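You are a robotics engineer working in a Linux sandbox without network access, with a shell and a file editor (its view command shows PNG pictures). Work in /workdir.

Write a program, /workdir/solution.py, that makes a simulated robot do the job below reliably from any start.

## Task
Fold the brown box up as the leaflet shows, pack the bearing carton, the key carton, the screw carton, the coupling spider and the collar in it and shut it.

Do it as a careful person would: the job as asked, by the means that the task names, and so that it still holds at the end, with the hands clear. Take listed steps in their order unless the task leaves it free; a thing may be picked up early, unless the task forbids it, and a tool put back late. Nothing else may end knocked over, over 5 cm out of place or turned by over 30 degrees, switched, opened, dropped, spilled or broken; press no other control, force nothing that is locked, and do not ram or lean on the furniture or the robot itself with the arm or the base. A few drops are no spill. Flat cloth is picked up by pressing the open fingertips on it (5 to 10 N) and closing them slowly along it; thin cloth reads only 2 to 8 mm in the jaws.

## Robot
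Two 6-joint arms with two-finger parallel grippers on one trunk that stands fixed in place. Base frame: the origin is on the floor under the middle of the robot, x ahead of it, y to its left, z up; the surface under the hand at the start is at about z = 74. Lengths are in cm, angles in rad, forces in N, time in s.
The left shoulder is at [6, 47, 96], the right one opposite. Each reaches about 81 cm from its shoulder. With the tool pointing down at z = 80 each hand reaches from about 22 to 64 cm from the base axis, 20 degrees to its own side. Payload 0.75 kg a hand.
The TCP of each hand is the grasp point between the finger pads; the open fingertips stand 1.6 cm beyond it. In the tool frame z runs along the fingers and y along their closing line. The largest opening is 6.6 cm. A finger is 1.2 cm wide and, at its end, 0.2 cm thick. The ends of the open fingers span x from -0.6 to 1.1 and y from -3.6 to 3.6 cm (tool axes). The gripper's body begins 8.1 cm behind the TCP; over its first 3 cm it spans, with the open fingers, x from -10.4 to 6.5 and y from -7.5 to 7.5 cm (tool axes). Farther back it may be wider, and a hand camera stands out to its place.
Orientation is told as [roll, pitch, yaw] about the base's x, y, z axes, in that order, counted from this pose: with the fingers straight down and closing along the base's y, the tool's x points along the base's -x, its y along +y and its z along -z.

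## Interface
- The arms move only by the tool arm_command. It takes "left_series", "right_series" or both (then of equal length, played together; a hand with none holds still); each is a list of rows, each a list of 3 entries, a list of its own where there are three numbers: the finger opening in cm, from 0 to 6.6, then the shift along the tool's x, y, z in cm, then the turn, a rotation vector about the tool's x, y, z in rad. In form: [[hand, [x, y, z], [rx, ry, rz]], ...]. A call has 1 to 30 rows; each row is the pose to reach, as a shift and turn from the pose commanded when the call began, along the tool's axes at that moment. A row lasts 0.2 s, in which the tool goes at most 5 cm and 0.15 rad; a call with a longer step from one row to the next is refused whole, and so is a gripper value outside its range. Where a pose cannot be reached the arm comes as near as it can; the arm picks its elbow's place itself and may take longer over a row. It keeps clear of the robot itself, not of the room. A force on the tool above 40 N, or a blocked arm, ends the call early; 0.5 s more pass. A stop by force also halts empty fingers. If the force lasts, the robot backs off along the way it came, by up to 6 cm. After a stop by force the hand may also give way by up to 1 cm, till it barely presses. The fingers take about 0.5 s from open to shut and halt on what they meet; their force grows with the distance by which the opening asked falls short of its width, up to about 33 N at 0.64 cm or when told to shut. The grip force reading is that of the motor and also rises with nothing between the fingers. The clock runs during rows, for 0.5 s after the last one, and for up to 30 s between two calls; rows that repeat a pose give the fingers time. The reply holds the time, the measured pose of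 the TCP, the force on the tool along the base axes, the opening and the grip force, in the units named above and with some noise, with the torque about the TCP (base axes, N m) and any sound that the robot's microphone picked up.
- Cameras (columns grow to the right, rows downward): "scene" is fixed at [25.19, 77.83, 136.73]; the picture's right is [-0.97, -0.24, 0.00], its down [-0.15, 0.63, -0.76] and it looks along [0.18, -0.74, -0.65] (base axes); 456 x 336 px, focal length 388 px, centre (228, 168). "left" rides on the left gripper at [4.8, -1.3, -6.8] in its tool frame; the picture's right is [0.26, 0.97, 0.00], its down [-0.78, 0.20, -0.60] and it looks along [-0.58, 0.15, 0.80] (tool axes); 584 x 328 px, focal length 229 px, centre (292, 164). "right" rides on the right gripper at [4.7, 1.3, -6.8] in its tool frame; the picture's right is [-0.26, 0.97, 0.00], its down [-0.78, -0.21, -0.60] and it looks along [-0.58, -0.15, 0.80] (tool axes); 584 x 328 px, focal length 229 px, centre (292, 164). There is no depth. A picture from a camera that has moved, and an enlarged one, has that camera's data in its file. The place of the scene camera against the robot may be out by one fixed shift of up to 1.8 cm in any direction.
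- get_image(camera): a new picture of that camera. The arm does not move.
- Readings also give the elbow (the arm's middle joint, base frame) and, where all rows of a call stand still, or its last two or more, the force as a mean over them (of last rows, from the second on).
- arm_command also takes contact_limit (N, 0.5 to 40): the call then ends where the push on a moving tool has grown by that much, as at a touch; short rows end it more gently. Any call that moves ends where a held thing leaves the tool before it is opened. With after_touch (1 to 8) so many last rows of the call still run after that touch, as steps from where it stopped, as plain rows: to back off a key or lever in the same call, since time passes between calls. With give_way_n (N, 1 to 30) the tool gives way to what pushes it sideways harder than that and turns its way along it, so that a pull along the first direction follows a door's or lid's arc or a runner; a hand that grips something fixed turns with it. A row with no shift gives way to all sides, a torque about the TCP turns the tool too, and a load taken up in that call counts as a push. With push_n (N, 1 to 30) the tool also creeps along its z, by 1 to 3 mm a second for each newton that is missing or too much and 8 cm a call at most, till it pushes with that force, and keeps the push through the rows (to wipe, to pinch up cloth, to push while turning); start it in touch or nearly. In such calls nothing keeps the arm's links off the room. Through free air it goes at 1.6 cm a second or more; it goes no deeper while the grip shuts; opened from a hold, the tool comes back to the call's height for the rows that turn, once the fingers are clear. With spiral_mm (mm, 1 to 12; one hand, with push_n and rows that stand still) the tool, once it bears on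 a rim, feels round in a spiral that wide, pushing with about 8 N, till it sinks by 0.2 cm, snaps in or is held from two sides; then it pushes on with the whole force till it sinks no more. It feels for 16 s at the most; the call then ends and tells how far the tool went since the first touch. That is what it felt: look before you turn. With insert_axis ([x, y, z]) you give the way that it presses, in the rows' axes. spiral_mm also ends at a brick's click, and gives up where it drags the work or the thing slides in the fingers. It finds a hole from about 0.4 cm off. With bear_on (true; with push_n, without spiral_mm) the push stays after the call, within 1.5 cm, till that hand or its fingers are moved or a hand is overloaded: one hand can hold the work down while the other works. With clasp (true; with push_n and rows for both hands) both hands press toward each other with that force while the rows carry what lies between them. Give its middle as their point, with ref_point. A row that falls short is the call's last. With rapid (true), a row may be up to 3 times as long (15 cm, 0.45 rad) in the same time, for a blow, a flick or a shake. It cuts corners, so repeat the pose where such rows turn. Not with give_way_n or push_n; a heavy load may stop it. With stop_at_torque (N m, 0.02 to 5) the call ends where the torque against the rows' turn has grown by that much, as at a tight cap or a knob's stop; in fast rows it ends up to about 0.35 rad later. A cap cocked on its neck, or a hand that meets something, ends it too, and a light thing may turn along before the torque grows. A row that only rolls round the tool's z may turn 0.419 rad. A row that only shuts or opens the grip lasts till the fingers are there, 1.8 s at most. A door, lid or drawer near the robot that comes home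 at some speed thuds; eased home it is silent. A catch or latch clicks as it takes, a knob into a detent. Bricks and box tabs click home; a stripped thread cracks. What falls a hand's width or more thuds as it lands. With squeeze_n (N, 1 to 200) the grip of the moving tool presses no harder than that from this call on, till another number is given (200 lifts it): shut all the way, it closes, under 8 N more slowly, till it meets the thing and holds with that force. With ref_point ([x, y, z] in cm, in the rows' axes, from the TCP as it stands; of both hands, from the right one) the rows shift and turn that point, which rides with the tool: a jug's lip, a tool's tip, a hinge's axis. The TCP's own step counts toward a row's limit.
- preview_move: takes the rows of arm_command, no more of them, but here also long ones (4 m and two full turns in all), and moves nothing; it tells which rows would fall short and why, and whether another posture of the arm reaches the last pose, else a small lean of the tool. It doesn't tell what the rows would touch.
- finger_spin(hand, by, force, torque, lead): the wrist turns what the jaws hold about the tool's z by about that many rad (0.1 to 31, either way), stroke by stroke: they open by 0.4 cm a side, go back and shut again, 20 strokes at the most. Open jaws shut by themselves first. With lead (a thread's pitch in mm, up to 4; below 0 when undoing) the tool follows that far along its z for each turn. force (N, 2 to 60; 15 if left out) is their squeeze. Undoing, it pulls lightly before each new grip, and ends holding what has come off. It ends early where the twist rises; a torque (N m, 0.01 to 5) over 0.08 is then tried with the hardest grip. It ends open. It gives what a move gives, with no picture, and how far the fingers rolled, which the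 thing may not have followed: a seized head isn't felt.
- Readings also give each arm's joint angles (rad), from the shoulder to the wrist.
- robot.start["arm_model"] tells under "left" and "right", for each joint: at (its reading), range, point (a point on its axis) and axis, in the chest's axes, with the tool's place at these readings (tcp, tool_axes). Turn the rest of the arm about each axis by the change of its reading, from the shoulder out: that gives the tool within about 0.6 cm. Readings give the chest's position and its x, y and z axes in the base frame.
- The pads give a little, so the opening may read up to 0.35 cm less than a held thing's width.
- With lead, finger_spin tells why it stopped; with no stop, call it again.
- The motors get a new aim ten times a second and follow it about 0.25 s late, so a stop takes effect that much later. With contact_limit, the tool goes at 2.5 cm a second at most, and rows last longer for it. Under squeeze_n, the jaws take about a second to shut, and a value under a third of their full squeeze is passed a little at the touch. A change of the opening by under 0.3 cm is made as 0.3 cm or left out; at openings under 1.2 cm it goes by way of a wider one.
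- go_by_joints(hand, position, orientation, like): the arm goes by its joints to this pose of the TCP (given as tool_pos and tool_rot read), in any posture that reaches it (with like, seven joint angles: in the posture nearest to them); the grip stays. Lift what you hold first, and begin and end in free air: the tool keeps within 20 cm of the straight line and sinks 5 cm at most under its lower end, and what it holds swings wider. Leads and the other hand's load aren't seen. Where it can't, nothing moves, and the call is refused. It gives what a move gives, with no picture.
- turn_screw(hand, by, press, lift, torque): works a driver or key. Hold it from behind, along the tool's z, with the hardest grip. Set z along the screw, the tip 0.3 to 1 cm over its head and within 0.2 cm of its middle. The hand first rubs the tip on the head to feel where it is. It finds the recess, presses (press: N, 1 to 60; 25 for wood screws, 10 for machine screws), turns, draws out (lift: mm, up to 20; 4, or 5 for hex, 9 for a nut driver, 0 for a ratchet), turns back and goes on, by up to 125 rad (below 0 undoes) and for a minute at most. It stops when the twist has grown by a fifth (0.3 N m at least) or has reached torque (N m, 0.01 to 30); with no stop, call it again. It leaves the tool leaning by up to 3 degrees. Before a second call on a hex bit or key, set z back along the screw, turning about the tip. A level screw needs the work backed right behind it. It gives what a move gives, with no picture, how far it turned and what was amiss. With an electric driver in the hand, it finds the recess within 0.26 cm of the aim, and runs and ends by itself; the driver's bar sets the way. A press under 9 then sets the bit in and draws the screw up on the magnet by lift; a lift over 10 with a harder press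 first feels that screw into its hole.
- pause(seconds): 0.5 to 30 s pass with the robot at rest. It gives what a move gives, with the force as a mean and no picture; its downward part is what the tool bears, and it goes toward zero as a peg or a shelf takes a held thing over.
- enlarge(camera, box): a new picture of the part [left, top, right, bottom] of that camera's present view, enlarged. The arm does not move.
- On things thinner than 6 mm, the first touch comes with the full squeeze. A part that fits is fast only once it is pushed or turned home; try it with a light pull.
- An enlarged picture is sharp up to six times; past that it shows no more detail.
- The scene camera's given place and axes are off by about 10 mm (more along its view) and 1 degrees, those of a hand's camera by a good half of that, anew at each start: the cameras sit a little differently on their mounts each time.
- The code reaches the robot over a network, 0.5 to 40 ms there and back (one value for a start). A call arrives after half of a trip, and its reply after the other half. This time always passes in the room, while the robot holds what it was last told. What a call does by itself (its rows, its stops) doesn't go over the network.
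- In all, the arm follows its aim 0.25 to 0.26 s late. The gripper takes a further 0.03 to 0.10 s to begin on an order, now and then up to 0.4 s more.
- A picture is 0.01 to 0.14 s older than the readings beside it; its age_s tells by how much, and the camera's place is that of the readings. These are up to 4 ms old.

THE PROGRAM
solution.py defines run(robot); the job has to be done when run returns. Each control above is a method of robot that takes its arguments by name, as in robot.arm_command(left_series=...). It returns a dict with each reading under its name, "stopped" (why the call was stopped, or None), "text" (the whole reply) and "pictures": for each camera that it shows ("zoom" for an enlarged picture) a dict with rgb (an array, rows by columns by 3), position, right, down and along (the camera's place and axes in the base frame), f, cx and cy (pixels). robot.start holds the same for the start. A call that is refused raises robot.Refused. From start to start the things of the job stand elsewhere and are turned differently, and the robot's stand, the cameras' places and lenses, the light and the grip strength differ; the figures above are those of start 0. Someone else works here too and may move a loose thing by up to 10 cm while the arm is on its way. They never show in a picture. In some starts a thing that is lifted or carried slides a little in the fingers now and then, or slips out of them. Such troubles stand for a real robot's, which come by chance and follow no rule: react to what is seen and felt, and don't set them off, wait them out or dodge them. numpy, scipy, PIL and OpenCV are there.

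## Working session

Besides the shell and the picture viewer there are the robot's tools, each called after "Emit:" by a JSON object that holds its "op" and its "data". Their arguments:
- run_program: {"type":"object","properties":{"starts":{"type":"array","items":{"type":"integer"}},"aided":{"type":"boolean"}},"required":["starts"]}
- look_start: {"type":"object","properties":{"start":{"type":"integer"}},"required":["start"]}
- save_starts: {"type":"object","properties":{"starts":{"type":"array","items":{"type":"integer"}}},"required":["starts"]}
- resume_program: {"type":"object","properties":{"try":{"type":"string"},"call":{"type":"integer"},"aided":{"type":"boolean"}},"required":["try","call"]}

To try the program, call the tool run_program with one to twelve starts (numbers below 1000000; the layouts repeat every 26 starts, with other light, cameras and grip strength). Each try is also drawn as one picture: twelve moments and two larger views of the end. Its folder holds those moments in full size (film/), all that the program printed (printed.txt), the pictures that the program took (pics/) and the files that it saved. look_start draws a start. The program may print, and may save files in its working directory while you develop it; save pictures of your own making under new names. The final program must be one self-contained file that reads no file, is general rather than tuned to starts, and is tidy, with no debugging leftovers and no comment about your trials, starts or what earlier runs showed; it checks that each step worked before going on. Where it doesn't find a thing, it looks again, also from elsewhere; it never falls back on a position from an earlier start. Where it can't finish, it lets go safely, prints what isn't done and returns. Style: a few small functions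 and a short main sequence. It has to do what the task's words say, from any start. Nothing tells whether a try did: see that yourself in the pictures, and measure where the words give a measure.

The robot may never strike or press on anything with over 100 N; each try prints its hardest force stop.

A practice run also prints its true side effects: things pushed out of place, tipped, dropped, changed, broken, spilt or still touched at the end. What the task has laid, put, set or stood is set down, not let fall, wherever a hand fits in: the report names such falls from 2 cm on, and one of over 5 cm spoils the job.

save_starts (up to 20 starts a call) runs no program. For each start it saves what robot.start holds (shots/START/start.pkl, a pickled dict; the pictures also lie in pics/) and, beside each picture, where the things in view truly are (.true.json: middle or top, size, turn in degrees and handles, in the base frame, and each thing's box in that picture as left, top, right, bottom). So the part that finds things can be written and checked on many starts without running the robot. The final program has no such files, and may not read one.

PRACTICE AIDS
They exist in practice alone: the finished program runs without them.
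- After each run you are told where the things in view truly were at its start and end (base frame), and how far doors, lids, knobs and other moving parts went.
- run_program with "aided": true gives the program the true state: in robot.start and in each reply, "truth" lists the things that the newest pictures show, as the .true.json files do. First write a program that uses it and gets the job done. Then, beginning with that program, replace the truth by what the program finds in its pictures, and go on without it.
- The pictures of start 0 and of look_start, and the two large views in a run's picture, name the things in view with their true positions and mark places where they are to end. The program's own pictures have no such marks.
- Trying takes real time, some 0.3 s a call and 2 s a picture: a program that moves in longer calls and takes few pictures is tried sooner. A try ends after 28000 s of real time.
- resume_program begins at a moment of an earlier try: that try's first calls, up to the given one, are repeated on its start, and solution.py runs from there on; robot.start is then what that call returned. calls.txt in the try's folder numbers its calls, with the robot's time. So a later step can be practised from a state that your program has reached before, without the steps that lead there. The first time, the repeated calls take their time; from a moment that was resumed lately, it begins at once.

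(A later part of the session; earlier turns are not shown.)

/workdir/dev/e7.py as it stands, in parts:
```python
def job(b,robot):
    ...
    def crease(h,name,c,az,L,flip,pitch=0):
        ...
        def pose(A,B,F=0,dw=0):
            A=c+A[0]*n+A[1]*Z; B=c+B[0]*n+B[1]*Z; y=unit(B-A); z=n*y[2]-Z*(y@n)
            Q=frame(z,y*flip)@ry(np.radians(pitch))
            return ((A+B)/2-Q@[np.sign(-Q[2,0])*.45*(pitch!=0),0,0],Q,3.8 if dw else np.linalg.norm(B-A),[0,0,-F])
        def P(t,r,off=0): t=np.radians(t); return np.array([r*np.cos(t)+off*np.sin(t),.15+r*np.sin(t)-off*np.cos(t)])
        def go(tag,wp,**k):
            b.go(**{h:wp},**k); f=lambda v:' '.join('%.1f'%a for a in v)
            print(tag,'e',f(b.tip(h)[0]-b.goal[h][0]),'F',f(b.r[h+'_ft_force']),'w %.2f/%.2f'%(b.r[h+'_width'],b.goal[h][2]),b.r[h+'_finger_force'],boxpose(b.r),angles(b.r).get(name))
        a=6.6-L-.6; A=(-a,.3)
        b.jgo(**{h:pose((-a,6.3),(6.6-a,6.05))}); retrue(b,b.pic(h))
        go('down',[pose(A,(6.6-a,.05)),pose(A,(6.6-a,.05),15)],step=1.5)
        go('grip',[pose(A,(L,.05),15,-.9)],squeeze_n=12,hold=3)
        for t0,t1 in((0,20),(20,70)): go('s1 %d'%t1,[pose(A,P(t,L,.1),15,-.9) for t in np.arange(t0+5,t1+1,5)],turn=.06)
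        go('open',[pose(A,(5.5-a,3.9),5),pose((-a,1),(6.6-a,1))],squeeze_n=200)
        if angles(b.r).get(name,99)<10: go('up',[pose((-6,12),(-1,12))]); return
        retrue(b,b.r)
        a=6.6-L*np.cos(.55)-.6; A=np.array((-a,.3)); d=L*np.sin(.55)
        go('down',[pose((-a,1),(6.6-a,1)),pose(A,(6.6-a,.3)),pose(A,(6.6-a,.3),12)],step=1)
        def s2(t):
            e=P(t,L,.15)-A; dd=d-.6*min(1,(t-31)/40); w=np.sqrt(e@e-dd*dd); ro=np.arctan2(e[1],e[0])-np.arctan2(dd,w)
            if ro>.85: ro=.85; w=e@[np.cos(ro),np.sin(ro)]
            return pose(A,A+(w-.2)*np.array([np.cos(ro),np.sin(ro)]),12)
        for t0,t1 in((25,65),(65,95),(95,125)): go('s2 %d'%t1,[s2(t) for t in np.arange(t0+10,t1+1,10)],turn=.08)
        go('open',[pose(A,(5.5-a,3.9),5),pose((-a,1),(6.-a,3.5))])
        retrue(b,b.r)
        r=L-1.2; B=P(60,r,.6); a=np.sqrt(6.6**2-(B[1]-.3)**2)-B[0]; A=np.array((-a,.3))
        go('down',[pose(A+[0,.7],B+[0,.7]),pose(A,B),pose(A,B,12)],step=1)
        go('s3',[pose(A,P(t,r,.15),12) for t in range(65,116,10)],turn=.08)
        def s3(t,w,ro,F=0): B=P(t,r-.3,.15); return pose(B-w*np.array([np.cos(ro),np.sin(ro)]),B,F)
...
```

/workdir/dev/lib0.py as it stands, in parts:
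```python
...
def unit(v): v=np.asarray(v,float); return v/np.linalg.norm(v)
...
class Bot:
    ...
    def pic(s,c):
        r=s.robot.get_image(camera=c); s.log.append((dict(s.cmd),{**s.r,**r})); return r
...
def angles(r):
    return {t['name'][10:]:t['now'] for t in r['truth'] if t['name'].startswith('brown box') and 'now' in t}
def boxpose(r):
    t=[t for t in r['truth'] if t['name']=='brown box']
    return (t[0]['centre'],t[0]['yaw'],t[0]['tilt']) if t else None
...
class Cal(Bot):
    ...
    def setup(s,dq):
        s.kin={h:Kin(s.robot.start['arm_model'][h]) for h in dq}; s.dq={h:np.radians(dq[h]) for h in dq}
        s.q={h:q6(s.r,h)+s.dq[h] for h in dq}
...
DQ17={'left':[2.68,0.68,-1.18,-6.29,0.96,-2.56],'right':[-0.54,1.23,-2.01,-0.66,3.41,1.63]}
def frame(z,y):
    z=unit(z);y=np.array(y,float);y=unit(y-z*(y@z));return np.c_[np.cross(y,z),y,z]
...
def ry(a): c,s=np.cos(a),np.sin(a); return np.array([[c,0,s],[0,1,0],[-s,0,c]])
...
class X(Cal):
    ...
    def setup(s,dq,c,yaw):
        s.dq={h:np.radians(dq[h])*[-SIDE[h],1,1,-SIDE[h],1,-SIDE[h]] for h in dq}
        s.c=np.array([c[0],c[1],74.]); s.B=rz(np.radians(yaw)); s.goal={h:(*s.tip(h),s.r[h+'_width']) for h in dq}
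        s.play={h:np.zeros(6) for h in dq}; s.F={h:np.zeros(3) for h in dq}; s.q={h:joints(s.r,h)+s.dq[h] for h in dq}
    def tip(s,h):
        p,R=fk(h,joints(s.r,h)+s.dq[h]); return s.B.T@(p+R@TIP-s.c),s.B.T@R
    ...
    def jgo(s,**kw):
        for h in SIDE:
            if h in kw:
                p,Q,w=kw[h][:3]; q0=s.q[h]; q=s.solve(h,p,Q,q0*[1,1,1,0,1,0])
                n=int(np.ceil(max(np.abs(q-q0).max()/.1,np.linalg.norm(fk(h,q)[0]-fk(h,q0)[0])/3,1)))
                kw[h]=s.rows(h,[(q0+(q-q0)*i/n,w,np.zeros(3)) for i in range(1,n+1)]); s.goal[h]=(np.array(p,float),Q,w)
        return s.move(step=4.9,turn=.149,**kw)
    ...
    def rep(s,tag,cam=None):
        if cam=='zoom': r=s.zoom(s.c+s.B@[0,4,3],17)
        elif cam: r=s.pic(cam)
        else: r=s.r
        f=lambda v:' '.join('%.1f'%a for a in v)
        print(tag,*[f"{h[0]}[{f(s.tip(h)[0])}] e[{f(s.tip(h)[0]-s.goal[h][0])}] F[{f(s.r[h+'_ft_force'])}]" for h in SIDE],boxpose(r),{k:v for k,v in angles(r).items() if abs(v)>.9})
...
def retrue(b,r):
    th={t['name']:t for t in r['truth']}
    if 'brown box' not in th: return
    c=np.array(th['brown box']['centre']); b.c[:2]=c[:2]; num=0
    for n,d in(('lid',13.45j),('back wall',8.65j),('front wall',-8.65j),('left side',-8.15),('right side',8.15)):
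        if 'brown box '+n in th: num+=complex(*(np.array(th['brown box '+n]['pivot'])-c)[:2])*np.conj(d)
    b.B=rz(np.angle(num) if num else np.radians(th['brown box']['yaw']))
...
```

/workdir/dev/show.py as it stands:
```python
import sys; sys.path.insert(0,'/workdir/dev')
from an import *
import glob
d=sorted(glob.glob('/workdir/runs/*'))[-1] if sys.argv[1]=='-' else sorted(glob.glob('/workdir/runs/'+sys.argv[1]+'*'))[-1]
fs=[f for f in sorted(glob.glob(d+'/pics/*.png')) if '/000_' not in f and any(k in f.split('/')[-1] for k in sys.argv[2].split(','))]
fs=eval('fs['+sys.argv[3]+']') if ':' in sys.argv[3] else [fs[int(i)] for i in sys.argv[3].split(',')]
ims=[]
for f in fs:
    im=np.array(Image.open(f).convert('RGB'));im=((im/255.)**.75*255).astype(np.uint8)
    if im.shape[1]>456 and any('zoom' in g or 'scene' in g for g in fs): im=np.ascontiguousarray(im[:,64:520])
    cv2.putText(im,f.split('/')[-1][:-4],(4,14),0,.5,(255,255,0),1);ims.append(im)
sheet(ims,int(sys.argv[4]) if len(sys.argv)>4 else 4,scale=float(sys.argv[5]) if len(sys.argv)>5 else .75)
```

Emit:
{"op": "run_program", "data": {"starts": [17], "aided": true}}

```text
start 17: the program ran to its end; ended at 42 s after 17 calls; force stops 0; side effects: none; picture: runs/019_start17/film.png
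truly, at the start (base frame, cm): brown box middle [34.8, 2.0, 74.1], turned 2.0 degrees; bearing carton middle [59.6, 17.3, 74.9], turned -93.0 degrees; brown box inside top [34.8, 2.2, 74.3], turned 2.0 degrees; key carton middle [54.4, 9.2, 74.9], turned -106.0 degrees; screw carton middle [57.0, -0.6, 75.0], turned 59.0 degrees; coupling spider middle [59.1, -12.1, 74.8], turned 162.0 degrees; collar middle [57.5, -25.2, 74.8], turned -1.0 degrees; brown box inner wall middle [35.5, -14.5, 74.1], turned to 0.0 degrees (shut 90.0, open 0.0); brown box wall top middle [35.4, -11.8, 74.1], turned to -0.0 degrees (shut 90.0, open 0.0); brown box front wall middle [35.2, -9.0, 74.1], turned to -0.0 degrees (shut 90.0, open 0.0); brown box left front ear middle [24.7, -9.7, 74.1], turned to -0.0 degrees (shut 90.0, open 0.0); brown box lid middle [33.8, 23.6, 74.1], turned to 0.0 degrees (shut 90.0, open 0.0); brown box back wall middle [34.3, 13.1, 74.1], turned to -0.0 degrees (shut 90.0, open 0.0); brown box right front ear middle [45.8, -8.7, 74.1], turned to -0.0 degrees (shut 90.0, open 0.0); brown box right lid wing middle [43.4, 24.4, 74.1], turned to 0.0 degrees (shut 90.0, open 0.0); brown box right back ear middle [44.8, 13.5, 74.1], turned to 0.0 degrees (shut 90.0, open 0.0)
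truly, at the end (base frame, cm): brown box middle [33.9, 2.1, 74.2], turned 2.0 degrees; bearing carton middle [59.6, 17.3, 74.9], turned -93.0 degrees; brown box inside top [33.9, 2.3, 74.3], turned 2.0 degrees; key carton middle [54.4, 9.2, 74.9], turned -106.0 degrees; screw carton middle [57.0, -0.6, 75.0], turned 59.0 degrees; coupling spider middle [59.1, -12.1, 74.8], turned 162.0 degrees; collar middle [57.5, -25.2, 74.8], turned -1.0 degrees; brown box right side middle [44.5, 2.5, 74.3], turned to 2.7 degrees (shut 90.0, open 0.0); brown box right front ear middle [44.8, -8.8, 74.3], turned to 0.0 degrees (shut 90.0, open 0.0); brown box front wall middle [34.3, -8.9, 74.2], turned to 0.0 degrees (shut 90.0, open 0.0); brown box wall top middle [34.3, -11.7, 74.2], turned to 0.0 degrees (shut 90.0, open 0.0); brown box inner wall middle [34.4, -14.4, 74.2], turned to -0.0 degrees (shut 90.0, open 0.0); yellow hex key middle [30.5, 41.5, 80.0], turned -90.0 degrees; brown box right back ear middle [44.1, 13.5, 74.3], turned to 0.0 degrees (shut 90.0, open 0.0); brown box back wall middle [33.6, 13.2, 74.2], turned to -0.0 degrees (shut 90.0, open 0.0); brown box left side middle [23.4, 1.8, 74.2], turned to 0.0 degrees (shut 90.0, open 0.0)
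truly, parts that move: brown box inner wall turns from 90 (shut) to 0 (open) degrees: 0 at the start, 0 to 0 on the way, -0 at the end; brown box wall top turns from 90 (shut) to 0 (open) degrees: -0 at the start, -0 to -0 on the way, 0 at the end; brown box front wall turns from 90 (shut) to 0 (open) degrees: -0 at the start, -0 to -0 on the way, 0 at the end; brown box left front ear turns from 90 (shut) to 0 (open) degrees: -0 at the start, -0 to -0 on the way, -0 at the end; brown box lid turns from 90 (shut) to 0 (open) degrees: 0 at the start, 0 to 0.1 on the way, 0 at the end; brown box back wall turns from 90 (shut) to 0 (open) degrees: -0 at the start, -0.1 to -0 on the way, -0 at the end; brown box right front ear turns from 90 (shut) to 0 (open) degrees: -0 at the start, -0 to -0 on the way, 0 at the end; brown box right lid wing turns from 90 (shut) to 0 (open) degrees: 0 at the start, 0 to 0.3 on the way, 0.3 at the end
```

```bash
cd /workdir; cat $(ls -d runs/* | tail -1)/out.txt;python dev/show.py - zoom 0:6 3 1
```

```text
down e -0.1 -0.1 0.1 F 3.0 -1.2 20.3 w 6.61/6.60 0.0 ([34.8, 2.0, 74.2], 2.0, 0) 0.1
grip e -0.2 -0.1 0.0 F 4.8 -3.2 15.7 w 5.94/3.80 9.4 ([34.8, 2.0, 74.2], 2.0, 0) 0.2
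s1 20 e -0.7 -0.1 -0.1 F -0.1 -1.5 13.3 w 3.92/3.80 1.2 ([34.9, 2.1, 74.2], 2.0, 0) 0.1
s1 70 e 0.1 -0.5 0.1 F 3.7 -5.6 13.8 w 3.67/3.80 0.1 ([34.8, 2.3, 74.2], 2.0, 0) 0.1
open e -0.0 -0.3 0.3 F -5.8 3.2 2.3 w 6.58/6.60 0.0 ([34.6, 2.3, 74.2], 3.0, 0) 0.3
up e 0.1 -0.1 0.3 F 5.0 -3.9 -2.0 w 4.98/5.00 0.1 ([34.6, 2.3, 74.2], 3.0, 0) 0.3
down e 0.1 -0.2 -0.4 F 1.7 0.8 20.1 w 6.52/6.60 0.0 ([34.6, 2.3, 74.1], 3.0, 0) 0.0
grip e 0.3 -0.4 -0.4 F 5.4 3.3 12.9 w 5.54/3.80 9.1 ([34.8, 2.2, 74.1], 3.0, 0) 0.0
s1 20 e -0.3 -0.5 -0.6 F 2.6 2.3 12.6 w 3.78/3.80 0.2 ([34.6, 2.1, 74.1], 2.0, 0) 2.6
s1 70 e 0.2 -0.7 -1.0 F 3.8 3.4 12.8 w 3.58/3.80 0.1 ([34.4, 2.0, 74.1], 2.0, 0) 2.7
open e 0.0 0.0 0.1 F -8.3 -8.7 1.9 w 6.58/6.60 0.0 ([33.9, 2.1, 74.2], 2.0, 0) 2.7
up e 0.1 -0.0 -0.3 F 6.0 8.4 -1.8 w 4.98/5.00 0.0 ([33.9, 2.1, 74.2], 2.0, 0) 2.7Traceback (most recent call last):
  File "/workdir/dev/show.py", line 12, in <module>
    sheet(ims,int(sys.argv[4]) if len(sys.argv)>4 else 4,scale=float(sys.argv[5]) if len(sys.argv)>5 else .75)
    ~~~~~^^^^^^^^^^^^^^^^^^^^^^^^^^^^^^^^^^^^^^^^^^^^^^^^^^^^^^^^^^^^^^^^^^^^^^^^^^^^^^^^^^^^^^^^^^^^^^^^^^^^^
  File "/workdir/dev/an.py", line 20, in sheet
    h=max(i.shape[0] for i in ims);w=max(i.shape[1] for i in ims)
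ValueError: max() iterable argument is empty
```

```bash
cd /workdir; python - <<'E'
s=open('dev/e7.py').read()
i=s.index("        a=6.6-L-.6"); 
s=s[:i].replace("'F',f(b.r[h+'_ft_force'])","'roll %.1f'%np.degrees(np.arcsin(b.tip(h)[1][2,1]*flip)),'F',f(b.r[h+'_ft_force']),'T %.2f'%(np.cross(n,Z)@b.r[h+'_wrist_torque'])").replace("boxpose(b.r),","")+"""        a=6.6-L-.6; A=(-a,.3)
        b.jgo(**{h:pose((-a,6.3),(6.6-a,6.05))}); retrue(b,b.pic(h))
        b.go(**{h:[pose((-a,.6),(6.6-a,0)),pose((-a,.6),(6.6-a,0),15)]},step=1.5)
        for dz in(.6,.5,.4,.3,.2,.1,0,.1,.2,.3,.4,.5,.6): go('dz %.1f'%dz,[pose((-a,max(.3,dz)),(6.6-a,max(0,.3-dz)),15)])
        for z,N,F,turn in((0,12,15,.02),(-.15,12,15,.02),(-.15,12,15,.06),(-.15,20,20,.06),(-.3,12,20,.04),(-.15,8,15,.02)):
            b.go(**{h:[pose((-a,1.3),(6.6-a,1.05))]},squeeze_n=200); retrue(b,b.r); print(z,N,F,turn)
            b.go(**{h:[pose(A,(6.6-a,z)),pose(A,(6.6-a,z),F)]},step=1.5)
            go('grip',[pose(A,(L,z),F,-.9)],squeeze_n=N,hold=5)
            go('s1 6',[pose(A,P(6,L,.1),F,-.9)],turn=turn)
            go('s1 12',[pose(A,P(12,L,.1),F,-.9)],turn=turn)
            b.go(**{h:[pose(A,(L,0),F,-.9),pose(A,(6.6-a,0),5)]})
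    crease('left','right lid wing',(7.7,23),0,4.1,1)
"""
open('dev/e8.py','w').write(s)
E
cat dev/lib0.py dev/e8.py > solution.py; python dev/mock.py 17 | grep -v None
```

```text
0 12 15 0.02
-0.15 12 15 0.02
-0.15 12 15 0.06
-0.15 20 20 0.06
-0.3 12 20 0.04
-0.15 8 15 0.02
```

Emit:
{"op": "run_program", "data": {"starts": [17], "aided": true}}

```text
start 17: the program ran to its end; ended at 68 s after 52 calls; force stops 0; side effects: spares box lid is still touched; picture: runs/020_start17/film.png
truly, at the start (base frame, cm): brown box middle [34.8, 2.0, 74.1], turned 2.0 degrees; bearing carton middle [59.6, 17.3, 74.9], turned -93.0 degrees; brown box inside top [34.8, 2.2, 74.3], turned 2.0 degrees; key carton middle [54.4, 9.2, 74.9], turned -106.0 degrees; screw carton middle [57.0, -0.6, 75.0], turned 59.0 degrees; coupling spider middle [59.1, -12.1, 74.8], turned 162.0 degrees; collar middle [57.5, -25.2, 74.8], turned -1.0 degrees; brown box inner wall middle [35.5, -14.5, 74.1], turned to 0.0 degrees (shut 90.0, open 0.0); brown box wall top middle [35.4, -11.8, 74.1], turned to -0.0 degrees (shut 90.0, open 0.0); brown box front wall middle [35.2, -9.0, 74.1], turned to -0.0 degrees (shut 90.0, open 0.0); brown box left front ear middle [24.7, -9.7, 74.1], turned to -0.0 degrees (shut 90.0, open 0.0); brown box lid middle [33.8, 23.6, 74.1], turned to 0.0 degrees (shut 90.0, open 0.0); brown box back wall middle [34.3, 13.1, 74.1], turned to -0.0 degrees (shut 90.0, open 0.0); brown box right front ear middle [45.8, -8.7, 74.1], turned to -0.0 degrees (shut 90.0, open 0.0); brown box right lid wing middle [43.4, 24.4, 74.1], turned to 0.0 degrees (shut 90.0, open 0.0); brown box right back ear middle [44.8, 13.5, 74.1], turned to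 0.0 degrees (shut 90.0, open 0.0)
truly, at the end (base frame, cm): brown box middle [32.3, 2.5, 74.2], turned 6.0 degrees; bearing carton middle [59.6, 17.3, 74.9], turned -93.0 degrees; brown box inside top [32.3, 2.7, 74.3], turned 6.0 degrees; key carton middle [54.4, 9.2, 74.9], turned -106.0 degrees; screw carton middle [57.0, -0.6, 75.0], turned 59.0 degrees; coupling spider middle [59.1, -12.1, 74.8], turned 162.0 degrees; collar middle [57.5, -25.2, 74.8], turned -1.0 degrees; brown box right lid wing middle [39.7, 25.3, 74.2], turned to 1.0 degrees (shut 90.0, open 0.0); brown box lid middle [30.2, 24.0, 74.1], turned to 0.1 degrees (shut 90.0, open 0.0); brown box right back ear middle [41.7, 14.5, 74.2], turned to 0.1 degrees (shut 90.0, open 0.0); brown box lid flap middle [29.2, 34.1, 74.2], turned to 0.3 degrees (shut 90.0, open 0.0); small drill bush middle [39.8, 41.0, 75.7], turned -90.0 degrees; brown box back wall middle [31.2, 13.5, 74.2], turned to -0.2 degrees (shut 90.0, open 0.0); small drill bush middle [44.9, 41.0, 75.7], turned -90.0 degrees; key block middle [30.5, 41.5, 76.1], turned -90.0 degrees; large drill bush middle [50.0, 41.0, 75.7], turned -90.0 degrees
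truly, parts that move: brown box inner wall turns from 90 (shut) to 0 (open) degrees: 0 at the start, 0 to 0 on the way, 0 at the end; brown box wall top turns from 90 (shut) to 0 (open) degrees: -0 at the start, -0 to -0 on the way, -0 at the end; brown box front wall turns from 90 (shut) to 0 (open) degrees: -0 at the start, -0 to -0 on the way, -0 at the end; brown box left front ear turns from 90 (shut) to 0 (open) degrees: -0 at the start, -0 to -0 on the way, -0 at the end; brown box lid turns from 90 (shut) to 0 (open) degrees: 0 at the start, 0 to 0.3 on the way, 0.1 at the end; brown box back wall turns from 90 (shut) to 0 (open) degrees: -0 at the start, -0.3 to -0 on the way, -0.2 at the end; brown box right front ear turns from 90 (shut) to 0 (open) degrees: -0 at the start, -0 to -0 on the way, -0 at the end; brown box right lid wing turns from 90 (shut) to 0 (open) degrees: 0 at the start, 0 to 13.8 on the way, 1 at the end
```

```bash
cd /workdir; cat $(ls -d runs/* | tail -1)/out.txt
```

```text
dz 0.6 e -0.2 -0.1 0.1 roll -5.4 F -5.4 2.0 20.3 T 0.56 w 6.47/6.63 0.0 0.0
dz 0.5 e -0.3 -0.2 0.0 roll -4.7 F 0.7 -1.8 15.0 T 0.40 w 6.50/6.62 0.0 0.0
dz 0.4 e -0.2 -0.1 0.1 roll -3.9 F 0.2 -2.1 12.8 T 0.40 w 6.52/6.61 0.0 0.0
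dz 0.3 e -0.2 -0.2 0.1 roll -2.7 F 4.2 -2.3 12.3 T -0.55 w 6.61/6.61 0.1 0.1
dz 0.2 e -0.2 -0.1 0.1 roll -2.3 F 3.7 -2.1 13.0 T -0.59 w 6.61/6.60 0.0 0.1
dz 0.1 e -0.2 -0.1 0.0 roll -1.2 F 3.6 -1.7 14.1 T -0.61 w 6.61/6.60 0.0 0.1
dz 0.0 e -0.2 -0.1 0.1 roll -0.7 F 2.9 -1.6 15.1 T -0.61 w 6.61/6.60 0.1 0.1
dz 0.1 e -0.1 -0.1 0.1 roll -1.1 F -3.8 2.1 20.0 T -0.53 w 6.61/6.60 0.1 0.1
dz 0.2 e -0.1 -0.2 0.1 roll -2.1 F -4.9 2.7 20.4 T -0.59 w 6.61/6.60 0.0 0.1
dz 0.3 e -0.2 -0.2 0.1 roll -3.1 F -5.0 2.8 20.0 T 0.05 w 6.61/6.61 0.0 0.1
dz 0.4 e -0.1 -0.2 0.1 roll -3.5 F -7.7 4.5 21.5 T 0.66 w 6.50/6.61 0.0 0.1
dz 0.5 e -0.1 -0.2 0.1 roll -4.2 F -7.3 3.6 20.1 T 0.71 w 6.50/6.62 0.1 0.1
dz 0.6 e -0.1 -0.2 0.1 roll -5.4 F -7.7 3.1 20.9 T 0.73 w 6.50/6.63 0.0 0.1
0 12 15 0.02
grip e -0.1 -0.1 0.1 roll -2.9 F 3.2 -0.9 18.3 T -0.71 w 5.88/3.80 12.5 0.6
s1 6 e -0.1 -0.2 0.1 roll 1.7 F 3.7 -2.6 12.9 T -0.58 w 5.85/3.80 12.0 7.4
s1 12 e 0.0 -0.2 0.1 roll 5.9 F 4.8 -2.3 12.1 T -0.65 w 5.82/3.80 10.3 13.3
-0.15 12 15 0.02
grip e 0.5 -0.1 0.2 roll -3.7 F 4.8 -1.6 14.5 T -0.14 w 5.07/3.80 10.1 1.1
s1 6 e 0.4 -0.1 0.1 roll 2.0 F 8.5 -3.0 8.5 T -0.38 w 5.01/3.80 11.0 8.4
s1 12 e 0.3 -0.1 0.0 roll 5.9 F 8.4 -3.0 9.7 T -0.43 w 4.98/3.80 10.0 13.2
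-0.15 12 15 0.06
grip e 0.5 -0.2 0.2 roll -3.5 F 2.7 0.3 12.9 T 0.34 w 5.26/3.80 8.6 0.5
s1 6 e 0.4 0.0 0.1 roll 1.8 F 7.8 -3.0 9.3 T -0.42 w 5.07/3.80 11.6 7.6
s1 12 e 0.3 0.0 0.0 roll 5.8 F 8.2 -3.2 8.9 T -0.47 w 5.04/3.80 11.0 12.7
-0.15 20 20 0.06
grip e 0.5 -0.2 0.1 roll -3.5 F 6.5 -2.0 19.6 T -0.20 w 5.15/3.80 17.0 0.6
s1 6 e 0.2 -0.0 0.1 roll 2.0 F 6.1 -1.7 14.3 T -0.32 w 3.72/3.80 0.0 1.3
s1 12 e 0.3 -0.1 0.0 roll 5.8 F 7.8 -3.4 12.9 T -0.22 w 3.70/3.80 0.0 1.3
-0.3 12 20 0.04
grip e 1.2 -0.2 0.3 roll -3.9 F 7.4 -1.5 17.2 T 0.54 w 4.68/3.80 5.8 0.1
s1 6 e 0.6 0.0 0.1 roll 2.2 F 8.5 -3.3 12.3 T -0.40 w 4.06/3.80 6.2 6.9
s1 12 e 0.5 0.1 0.0 roll 6.0 F 8.1 -2.7 11.6 T -0.41 w 4.06/3.80 5.6 10.6
-0.15 8 15 0.02
grip e 0.8 -0.2 0.2 roll -3.2 F 9.1 -1.4 14.7 T 0.11 w 5.71/3.80 4.3 1.1
s1 6 e 0.5 -0.0 0.1 roll 2.1 F 8.4 -3.0 8.2 T -0.43 w 5.29/3.80 7.3 8.6
s1 12 e 0.5 -0.0 0.1 roll 6.1 F 8.4 -4.2 8.6 T -0.50 w 5.29/3.80 6.4 13.8
```

```bash
cd /workdir
python - <<'E'
s=open('dev/e7.py').read()
s=s.replace("'F',f(b.r[h+'_ft_force'])","'F',f(b.r[h+'_ft_force']),'T %.2f'%(np.cross(n,Z)@b.r[h+'_wrist_torque'])").replace("boxpose(b.r),","boxpose(b.r) and boxpose(b.r)[0][0],")
i=s.index("        go('down',[pose(A,(6.6-a,.05))"); j=s.index("        go('open',[pose(A,(5.5-a,3.9),5),pose((-a,1),(6.6-a,1))]")
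s=s[:i]+"""        z=-.3; b.go(**{h:[pose(A,(6.6-a,z)),pose(A,(6.6-a,z),15)]},step=1.5)
        while np.cross(n,Z)@b.r[h+'_wrist_torque']>0 and z<.4: z+=.06; b.go(**{h:[pose(A,(6.6-a,z),18)]})
        print(z)
        go('grip',[pose(A,(L,z),18,-.9)],squeeze_n=9,hold=4)
        for t0,t1 in((0,10),(10,20),(20,40),(40,70)): go('s1 %d'%t1,[pose(A,P(t,L,.1),18,-.9) for t in np.arange(t0+5,t1+1,5)],turn=.04)
"""+s[j:]
open('dev/e7.py','w').write(s)
E
cat dev/lib0.py dev/e7.py > solution.py; python dev/mock.py 17 | grep -v None
```

```text
-0.3
-0.3
call 38 platform 1.8 hands 17.7 q5 0.44
```

Emit:
{"op": "run_program", "data": {"starts": [17], "aided": true}}

```text
start 17: the program ran to its end; ended at 79 s after 46 calls; force stops 0; side effects: none; picture: runs/021_start17/film.png
truly, at the start (base frame, cm): brown box middle [34.8, 2.0, 74.1], turned 2.0 degrees; bearing carton middle [59.6, 17.3, 74.9], turned -93.0 degrees; brown box inside top [34.8, 2.2, 74.3], turned 2.0 degrees; key carton middle [54.4, 9.2, 74.9], turned -106.0 degrees; screw carton middle [57.0, -0.6, 75.0], turned 59.0 degrees; coupling spider middle [59.1, -12.1, 74.8], turned 162.0 degrees; collar middle [57.5, -25.2, 74.8], turned -1.0 degrees; brown box inner wall middle [35.5, -14.5, 74.1], turned to 0.0 degrees (shut 90.0, open 0.0); brown box wall top middle [35.4, -11.8, 74.1], turned to -0.0 degrees (shut 90.0, open 0.0); brown box front wall middle [35.2, -9.0, 74.1], turned to -0.0 degrees (shut 90.0, open 0.0); brown box left front ear middle [24.7, -9.7, 74.1], turned to -0.0 degrees (shut 90.0, open 0.0); brown box lid middle [33.8, 23.6, 74.1], turned to 0.0 degrees (shut 90.0, open 0.0); brown box back wall middle [34.3, 13.1, 74.1], turned to -0.0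 degrees (shut 90.0, open 0.0); brown box right front ear middle [45.8, -8.7, 74.1], turned to -0.0 degrees (shut 90.0, open 0.0); brown box right lid wing middle [43.4, 24.4, 74.1], turned to 0.0 degrees (shut 90.0, open 0.0); brown box right back ear middle [44.8, 13.5, 74.1], turned to 0.0 degrees (shut 90.0, open 0.0)
truly, at the end (base frame, cm): brown box middle [31.1, 1.5, 74.2], turned -2.0 degrees; bearing carton middle [59.6, 17.3, 74.9], turned -93.0 degrees; brown box inside top [31.1, 1.7, 74.3], turned -2.0 degrees; key carton middle [54.4, 9.2, 74.9], turned -106.0 degrees; screw carton middle [57.0, -0.6, 75.0], turned 59.0 degrees; coupling spider middle [59.1, -12.1, 74.8], turned 162.0 degrees; collar middle [57.5, -25.2, 74.8], turned -1.0 degrees; brown box right side middle [41.4, 1.1, 75.2], turned to 26.4 degrees (shut 90.0, open 0.0); brown box right front ear middle [40.9, -10.1, 75.2], turned to 0.1 degrees (shut 90.0, open 0.0); brown box front wall middle [30.6, -9.5, 74.2], turned to 0.2 degrees (shut 90.0, open 0.0); brown box wall top middle [30.5, -12.3, 74.2], turned to -0.0 degrees (shut 90.0, open 0.0); brown box inner wall middle [30.4, -15.0, 74.2], turned to -0.0 degrees (shut 90.0, open 0.0); yellow hex key middle [30.5, 41.5, 80.0], turned -90.0 degrees; brown box right back ear middle [41.9, 12.1, 75.2], turned to 0.0 degrees (shut 90.0, open 0.0); brown box back wall middle [31.6, 12.6, 74.1], turned to -0.0 degrees (shut 90.0, open 0.0); brown box left side middle [20.5, 2.0, 74.2], turned to 0.2 degrees (shut 90.0, open 0.0)
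truly, parts that move: brown box inner wall turns from 90 (shut) to 0 (open) degrees: 0 at the start, 0 to 0 on the way, -0 at the end; brown box wall top turns from 90 (shut) to 0 (open) degrees: -0 at the start, -0 to -0 on the way, -0 at the end; brown box front wall turns from 90 (shut) to 0 (open) degrees: -0 at the start, -0 to 0.5 on the way, 0.2 at the end; brown box left front ear turns from 90 (shut) to 0 (open) degrees: -0 at the start, -0 to 0.1 on the way, 0.1 at the end; brown box lid turns from 90 (shut) to 0 (open) degrees: 0 at the start, 0 to 0.1 on the way, -0 at the end; brown box back wall turns from 90 (shut) to 0 (open) degrees: -0 at the start, -0.1 to 0.1 on the way, -0 at the end; brown box right front ear turns from 90 (shut) to 0 (open) degrees: -0 at the start, -0 to 0.1 on the way, 0.1 at the end; brown box right lid wing turns from 90 (shut) to 0 (open) degrees: 0 at the start, 0 to 11.1 on the way, 0.4 at the end
```

```bash
cd /workdir; cat $(ls -d runs/* | tail -1)/out.txt
```

```text
0.0
grip e -0.2 -0.1 0.1 F 4.1 -1.9 14.6 T -0.55 w 5.88/3.80 7.6 34.8 0.4
s1 10 e -0.1 -0.2 0.1 F 4.2 -2.5 14.6 T -0.69 w 5.82/3.80 7.6 34.8 11.1
s1 20 e -0.7 -0.2 -0.1 F -0.7 -1.9 15.1 T -0.38 w 4.26/3.80 0.0 34.8 0.1
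s1 40 e -0.4 -0.2 -0.2 F 4.6 -3.7 9.4 T -0.15 w 3.84/3.80 0.1 34.9 0.1
s1 70 e 0.1 -0.6 0.1 F 4.8 -4.9 16.5 T -0.05 w 3.70/3.80 0.0 34.8 0.1
open e -0.0 -0.3 0.3 F -5.3 1.8 2.3 T 0.10 w 6.61/6.60 0.1 34.3 0.4
up e -0.0 -0.1 0.2 F 6.1 -2.9 -1.1 T -0.01 w 5.01/5.00 0.2 34.3 0.4
0.06
grip e -0.1 0.0 -0.3 F 4.1 6.2 14.9 T -0.36 w 5.88/3.80 7.4 34.3 -0.0
s1 10 e -0.1 0.0 -0.4 F 8.7 8.5 14.0 T -0.61 w 5.82/3.80 7.1 34.2 9.4
s1 20 e -0.1 -0.1 -0.4 F 6.2 7.0 13.9 T -0.65 w 5.77/3.80 7.4 34.2 19.3
s1 40 e 0.1 -0.3 -0.4 F 6.2 5.9 12.6 T -0.19 w 5.26/3.80 6.4 34.1 37.5
s1 70 e -0.0 -0.5 -0.9 F 2.4 4.1 16.3 T 0.01 w 3.72/3.80 0.1 34.0 14.3
open e 0.0 0.1 0.2 F -7.8 -8.1 1.4 T 0.06 w 6.58/6.60 0.0 33.6 14.3
down e 0.2 -0.1 -0.3 F 7.3 5.4 13.7 T -0.56 w 6.55/6.60 0.1 33.6 14.3
s2 65 e 0.5 -0.5 -0.3 F 5.4 5.2 8.5 T -0.30 w 5.35/5.26 2.7 33.1 44.7
s2 95 e 0.7 -0.7 -0.2 F 1.5 1.3 16.1 T -0.13 w 4.45/4.36 3.9 32.4 55.2
s2 125 e 1.6 -0.7 1.1 F 1.5 -2.2 24.6 T -0.29 w 3.70/2.21 25.1 32.4 58.0
open e 0.0 0.0 0.2 F -4.9 -6.0 1.8 T 0.05 w 6.55/6.50 0.2 32.0 26.4
down e -0.1 -0.1 -0.3 F 1.2 2.9 16.1 T -0.44 w 6.44/6.60 0.1 32.0 26.4
s3 e 0.0 -0.3 -0.2 F -0.3 0.6 14.5 T -0.07 w 4.00/3.94 0.0 32.2 26.4
s3 135 e 0.0 -0.1 -0.0 F 0.0 -0.5 -3.9 T 0.03 w 4.84/5.00 0.1 31.2 26.4
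s3 150 e 0.0 0.1 0.3 F -4.8 -6.0 1.7 T 0.06 w 4.84/5.00 0.0 31.2 26.4
s3 165 e 0.2 0.0 0.3 F 0.8 1.5 2.2 T -0.02 w 4.84/5.00 0.0 31.2 26.4
s3 180 e 0.3 -0.0 0.3 F 1.4 1.5 2.2 T -0.01 w 4.84/5.00 0.1 31.2 26.4
press e 0.2 -0.3 -0.3 F 1.6 0.9 11.7 T 0.22 w 4.82/5.00 0.0 31.2 26.4
up e 0.2 -0.2 -0.1 F 1.2 1.0 -3.4 T -0.08 w 4.84/5.00 0.1 31.1 26.4
 l[0.8 25.2 20.3] e[0.8 0.2 0.3] F[0.8 -1.1 -0.8] r[4.8 -4.8 6.0] e[0.2 -0.2 -0.1] F[1.2 1.0 -3.4] ([31.1, 1.5, 74.2], -2.0, 0) {'right side': 26.4}
up e 0.1 -0.2 -0.3 F 0.7 -1.1 -3.0 T 0.03 w 4.84/5.00 0.0 31.1 26.4
```

```bash
cd /workdir; cat > dev/e9.py <<'E'
def job(b,robot):
    b.setup(DQ17,[34.8,2.0],2.45)
    def crease(h,name,c,az,L,flip,trials):
        n=np.array([np.cos(np.radians(az)),np.sin(np.radians(az)),0]); c=np.array([*c,0.]); Z=np.array([0,0,1.])
        def pose(A,B,F=0,dw=0):
            A=c+A[0]*n+A[1]*Z; B=c+B[0]*n+B[1]*Z; y=unit(B-A); z=n*y[2]-Z*(y@n)
            Q=frame(z,y*flip)@ry(np.radians(pitch))
            return ((A+B)/2-Q@[np.sign(-Q[2,0])*.45*(pitch!=0),0,0],Q,3.8 if dw else np.linalg.norm(B-A),[0,0,-F])
        def P(t,r,off=0): t=np.radians(t); return np.array([r*np.cos(t)+off*np.sin(t),.15+r*np.sin(t)-off*np.cos(t)])
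        def go(tag,wp,**k):
            b.go(**{h:wp},**k); f=lambda v:' '.join('%.1f'%a for a in v)
            if tag: print(tag,'e',f(b.tip(h)[0]-b.goal[h][0]),'Fz',b.r[h+'_ft_force'][2],'w %.2f'%b.r[h+'_width'],b.r[h+'_finger_force'],boxpose(b.r) and boxpose(b.r)[0][0],ang())
        def ang(): return angles(b.r).get(name,60)
        for pitch,N,F in trials:
            a=6.6-L-.6; A=(-a,.3)
            b.jgo(**{h:pose((-a,6.3),(6.6-a,6.05))}); retrue(b,b.pic(h))
            z=-.2; go('',[pose(A,(6.6-a,z)),pose(A,(6.6-a,z),15)],step=1.5)
            while np.cross(n,Z)@b.r[h+'_wrist_torque']>0 and z<.4: z+=.06; go('',[pose(A,(6.6-a,z),F)])
            print(name,pitch,N,F,'%.2f'%z)
            go('grip',[pose(A,(L,z),F,-.9)],squeeze_n=N,hold=4)
            for t in(12,15,18,21,25,35,45,60):
                go('s1 %d'%t,[pose(A,P(t,L,.1),F,-.9)],turn=.04)
                if ang()<t-10: break
            go('',[pose(A,P(t/2,L,.1),F,-.9)]); go('open',[pose((-a,1),(6.5-a,2)),pose((-a,3),(6.6-a,3))],squeeze_n=200)
            if ang()>8: break
        else: return
        for _ in range(3):
            t0=ang(); retrue(b,b.r)
            if t0>50: break
            E=P(t0,L,.15); a=6.6-E[0]-.6; A=np.array((-a,.3)); d=E[1]-.3
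            go('',[pose((-a,3),(6.6-a,3)),pose(A,(6.6-a,.3)),pose(A,(6.6-a,.3),20)],step=1)
            wp=[]
            for t in np.arange(t0,140,6):
                e=P(t,L,.15)-A; w=np.sqrt(e@e-d*d); ro=np.arctan2(e[1],e[0])-np.arctan2(d,w)
                if ro>.85: break
                wp.append(pose(A,A+(w-.3)*np.array([np.cos(ro),np.sin(ro)]),20))
            go('s2 %d'%t,wp,turn=.06,squeeze_n=10)
            go('open',wp[::-1][:len(wp)//2]+[pose((-a,1),(6.5-a,2)),pose((-a,3),(6.6-a,3))],squeeze_n=200)
        t0=ang(); retrue(b,b.r)
        r=L-1.2; B=P(t0,r,.6); a=np.sqrt(6.6**2-(B[1]-.3)**2)-B[0]; A=np.array((-a,.3))
        go('down',[pose(A+[0,.7],B+[0,.7]),pose(A,B),pose(A,B,15)],step=1)
        go('s3',[pose(A,P(t,r,.15),15) for t in range(65,116,10)],turn=.08)
        def s3(t,w,ro,F=0): B=P(t,r-.3,.15); return pose(B-w*np.array([np.cos(ro),np.sin(ro)]),B,F)
        go('s3 135',[s3(125,4.5,.6),s3(135,5,.35)],turn=.08)
        for t in(150,165,180): go('s3 %d'%t,[s3(t,5,-.1)],turn=.08)
        go('press',[s3(180,5,-.1,10)])
        go('up',[s3(150,5,0),s3(120,5,.2),s3(80,6.6,.2),pose((-4,7),(2.5,7))],step=1)
        b.rep('','zoom')
    crease('left','right lid wing',(7.7,23),0,4.1,1,[(0,14,25),(12,9,22),(-12,9,22),(12,14,25),(-20,14,25)])
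    crease('left','lid flap',(0,29.75),90,3.97,1,[(12,12,25),(0,14,25),(-12,9,22)])
E
cat dev/lib0.py dev/e9.py > solution.py; python dev/mock.py 17 | grep -v None
```

```text
right lid wing 0 14 25 -0.20
lid flap 12 12 25 0.46
```

Emit:
{"op": "run_program", "data": {"starts": [17], "aided": true}}

```text
start 17: the program ran to its end; ended at 110 s after 84 calls; force stops 44, the hardest at 64 N; side effects: jig key was pushed out of place; jig key is still touched; picture: runs/022_start17/film.png
truly, at the start (base frame, cm): brown box middle [34.8, 2.0, 74.1], turned 2.0 degrees; bearing carton middle [59.6, 17.3, 74.9], turned -93.0 degrees; brown box inside top [34.8, 2.2, 74.3], turned 2.0 degrees; key carton middle [54.4, 9.2, 74.9], turned -106.0 degrees; screw carton middle [57.0, -0.6, 75.0], turned 59.0 degrees; coupling spider middle [59.1, -12.1, 74.8], turned 162.0 degrees; collar middle [57.5, -25.2, 74.8], turned -1.0 degrees; brown box inner wall middle [35.5, -14.5, 74.1], turned to 0.0 degrees (shut 90.0, open 0.0); brown box wall top middle [35.4, -11.8, 74.1], turned to -0.0 degrees (shut 90.0, open 0.0); brown box front wall middle [35.2, -9.0, 74.1], turned to -0.0 degrees (shut 90.0, open 0.0); brown box left front ear middle [24.7, -9.7, 74.1], turned to -0.0 degrees (shut 90.0, open 0.0); brown box lid middle [33.8, 23.6, 74.1], turned to 0.0 degrees (shut 90.0, open 0.0); brown box back wall middle [34.3, 13.1, 74.1], turned to -0.0 degrees (shut 90.0, open 0.0); brown box right front ear middle [45.8, -8.7, 74.1], turned to -0.0 degrees (shut 90.0, open 0.0); brown box right lid wing middle [43.4, 24.4, 74.1], turned to 0.0 degrees (shut 90.0, open 0.0); brown box right back ear middle [44.8, 13.5, 74.1], turned to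 0.0 degrees (shut 90.0, open 0.0)
truly, at the end (base frame, cm): brown box middle [32.9, 1.5, 74.2], turned 9.0 degrees; bearing carton middle [59.6, 17.3, 74.9], turned -93.0 degrees; brown box inside top [32.9, 1.7, 74.3], turned 9.0 degrees; key carton middle [54.4, 9.2, 74.9], turned -106.0 degrees; screw carton middle [57.0, -0.6, 75.0], turned 59.0 degrees; coupling spider middle [59.1, -12.1, 74.8], turned 162.0 degrees; collar middle [57.5, -25.2, 74.8], turned -1.0 degrees; brown box lid flap middle [28.0, 32.9, 74.2], turned to 0.2 degrees (shut 90.0, open 0.0); key block middle [30.5, 41.5, 76.1], turned -90.0 degrees; yellow hex key middle [30.7, 41.6, 80.0], turned -131.0 degrees; brown box lid middle [29.6, 22.9, 74.1], turned to 0.1 degrees (shut 90.0, open 0.0); brown box right lid wing middle [37.5, 24.5, 76.0], turned to 77.3 degrees (shut 90.0, open 0.0); brown box left lid wing middle [20.1, 21.7, 74.2], turned to 0.3 degrees (shut 90.0, open 0.0); small drill bush middle [39.8, 41.0, 75.7], turned -90.0 degrees; small drill bush middle [44.9, 41.0, 75.7], turned -90.0 degrees; rest button middle [42.4, 46.0, 75.5], turned -90.0 degrees
truly, parts that move: brown box inner wall turns from 90 (shut) to 0 (open) degrees: 0 at the start, 0 to 0 on the way, 0 at the end; brown box wall top turns from 90 (shut) to 0 (open) degrees: -0 at the start, -0 to -0 on the way, -0 at the end; brown box front wall turns from 90 (shut) to 0 (open) degrees: -0 at the start, -0 to -0 on the way, -0 at the end; brown box left front ear turns from 90 (shut) to 0 (open) degrees: -0 at the start, -0 to -0 on the way, -0 at the end; brown box lid turns from 90 (shut) to 0 (open) degrees: 0 at the start, 0 to 0.1 on the way, 0.1 at the end; brown box back wall turns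 from 90 (shut) to 0 (open) degrees: -0 at the start, -0.2 to -0 on the way, -0 at the end; brown box right front ear turns from 90 (shut) to 0 (open) degrees: -0 at the start, -0 to -0 on the way, -0 at the end; brown box right lid wing turns from 90 (shut) to 0 (open) degrees: 0 at the start, 0 to 153.5 on the way, 77.3 at the end
```

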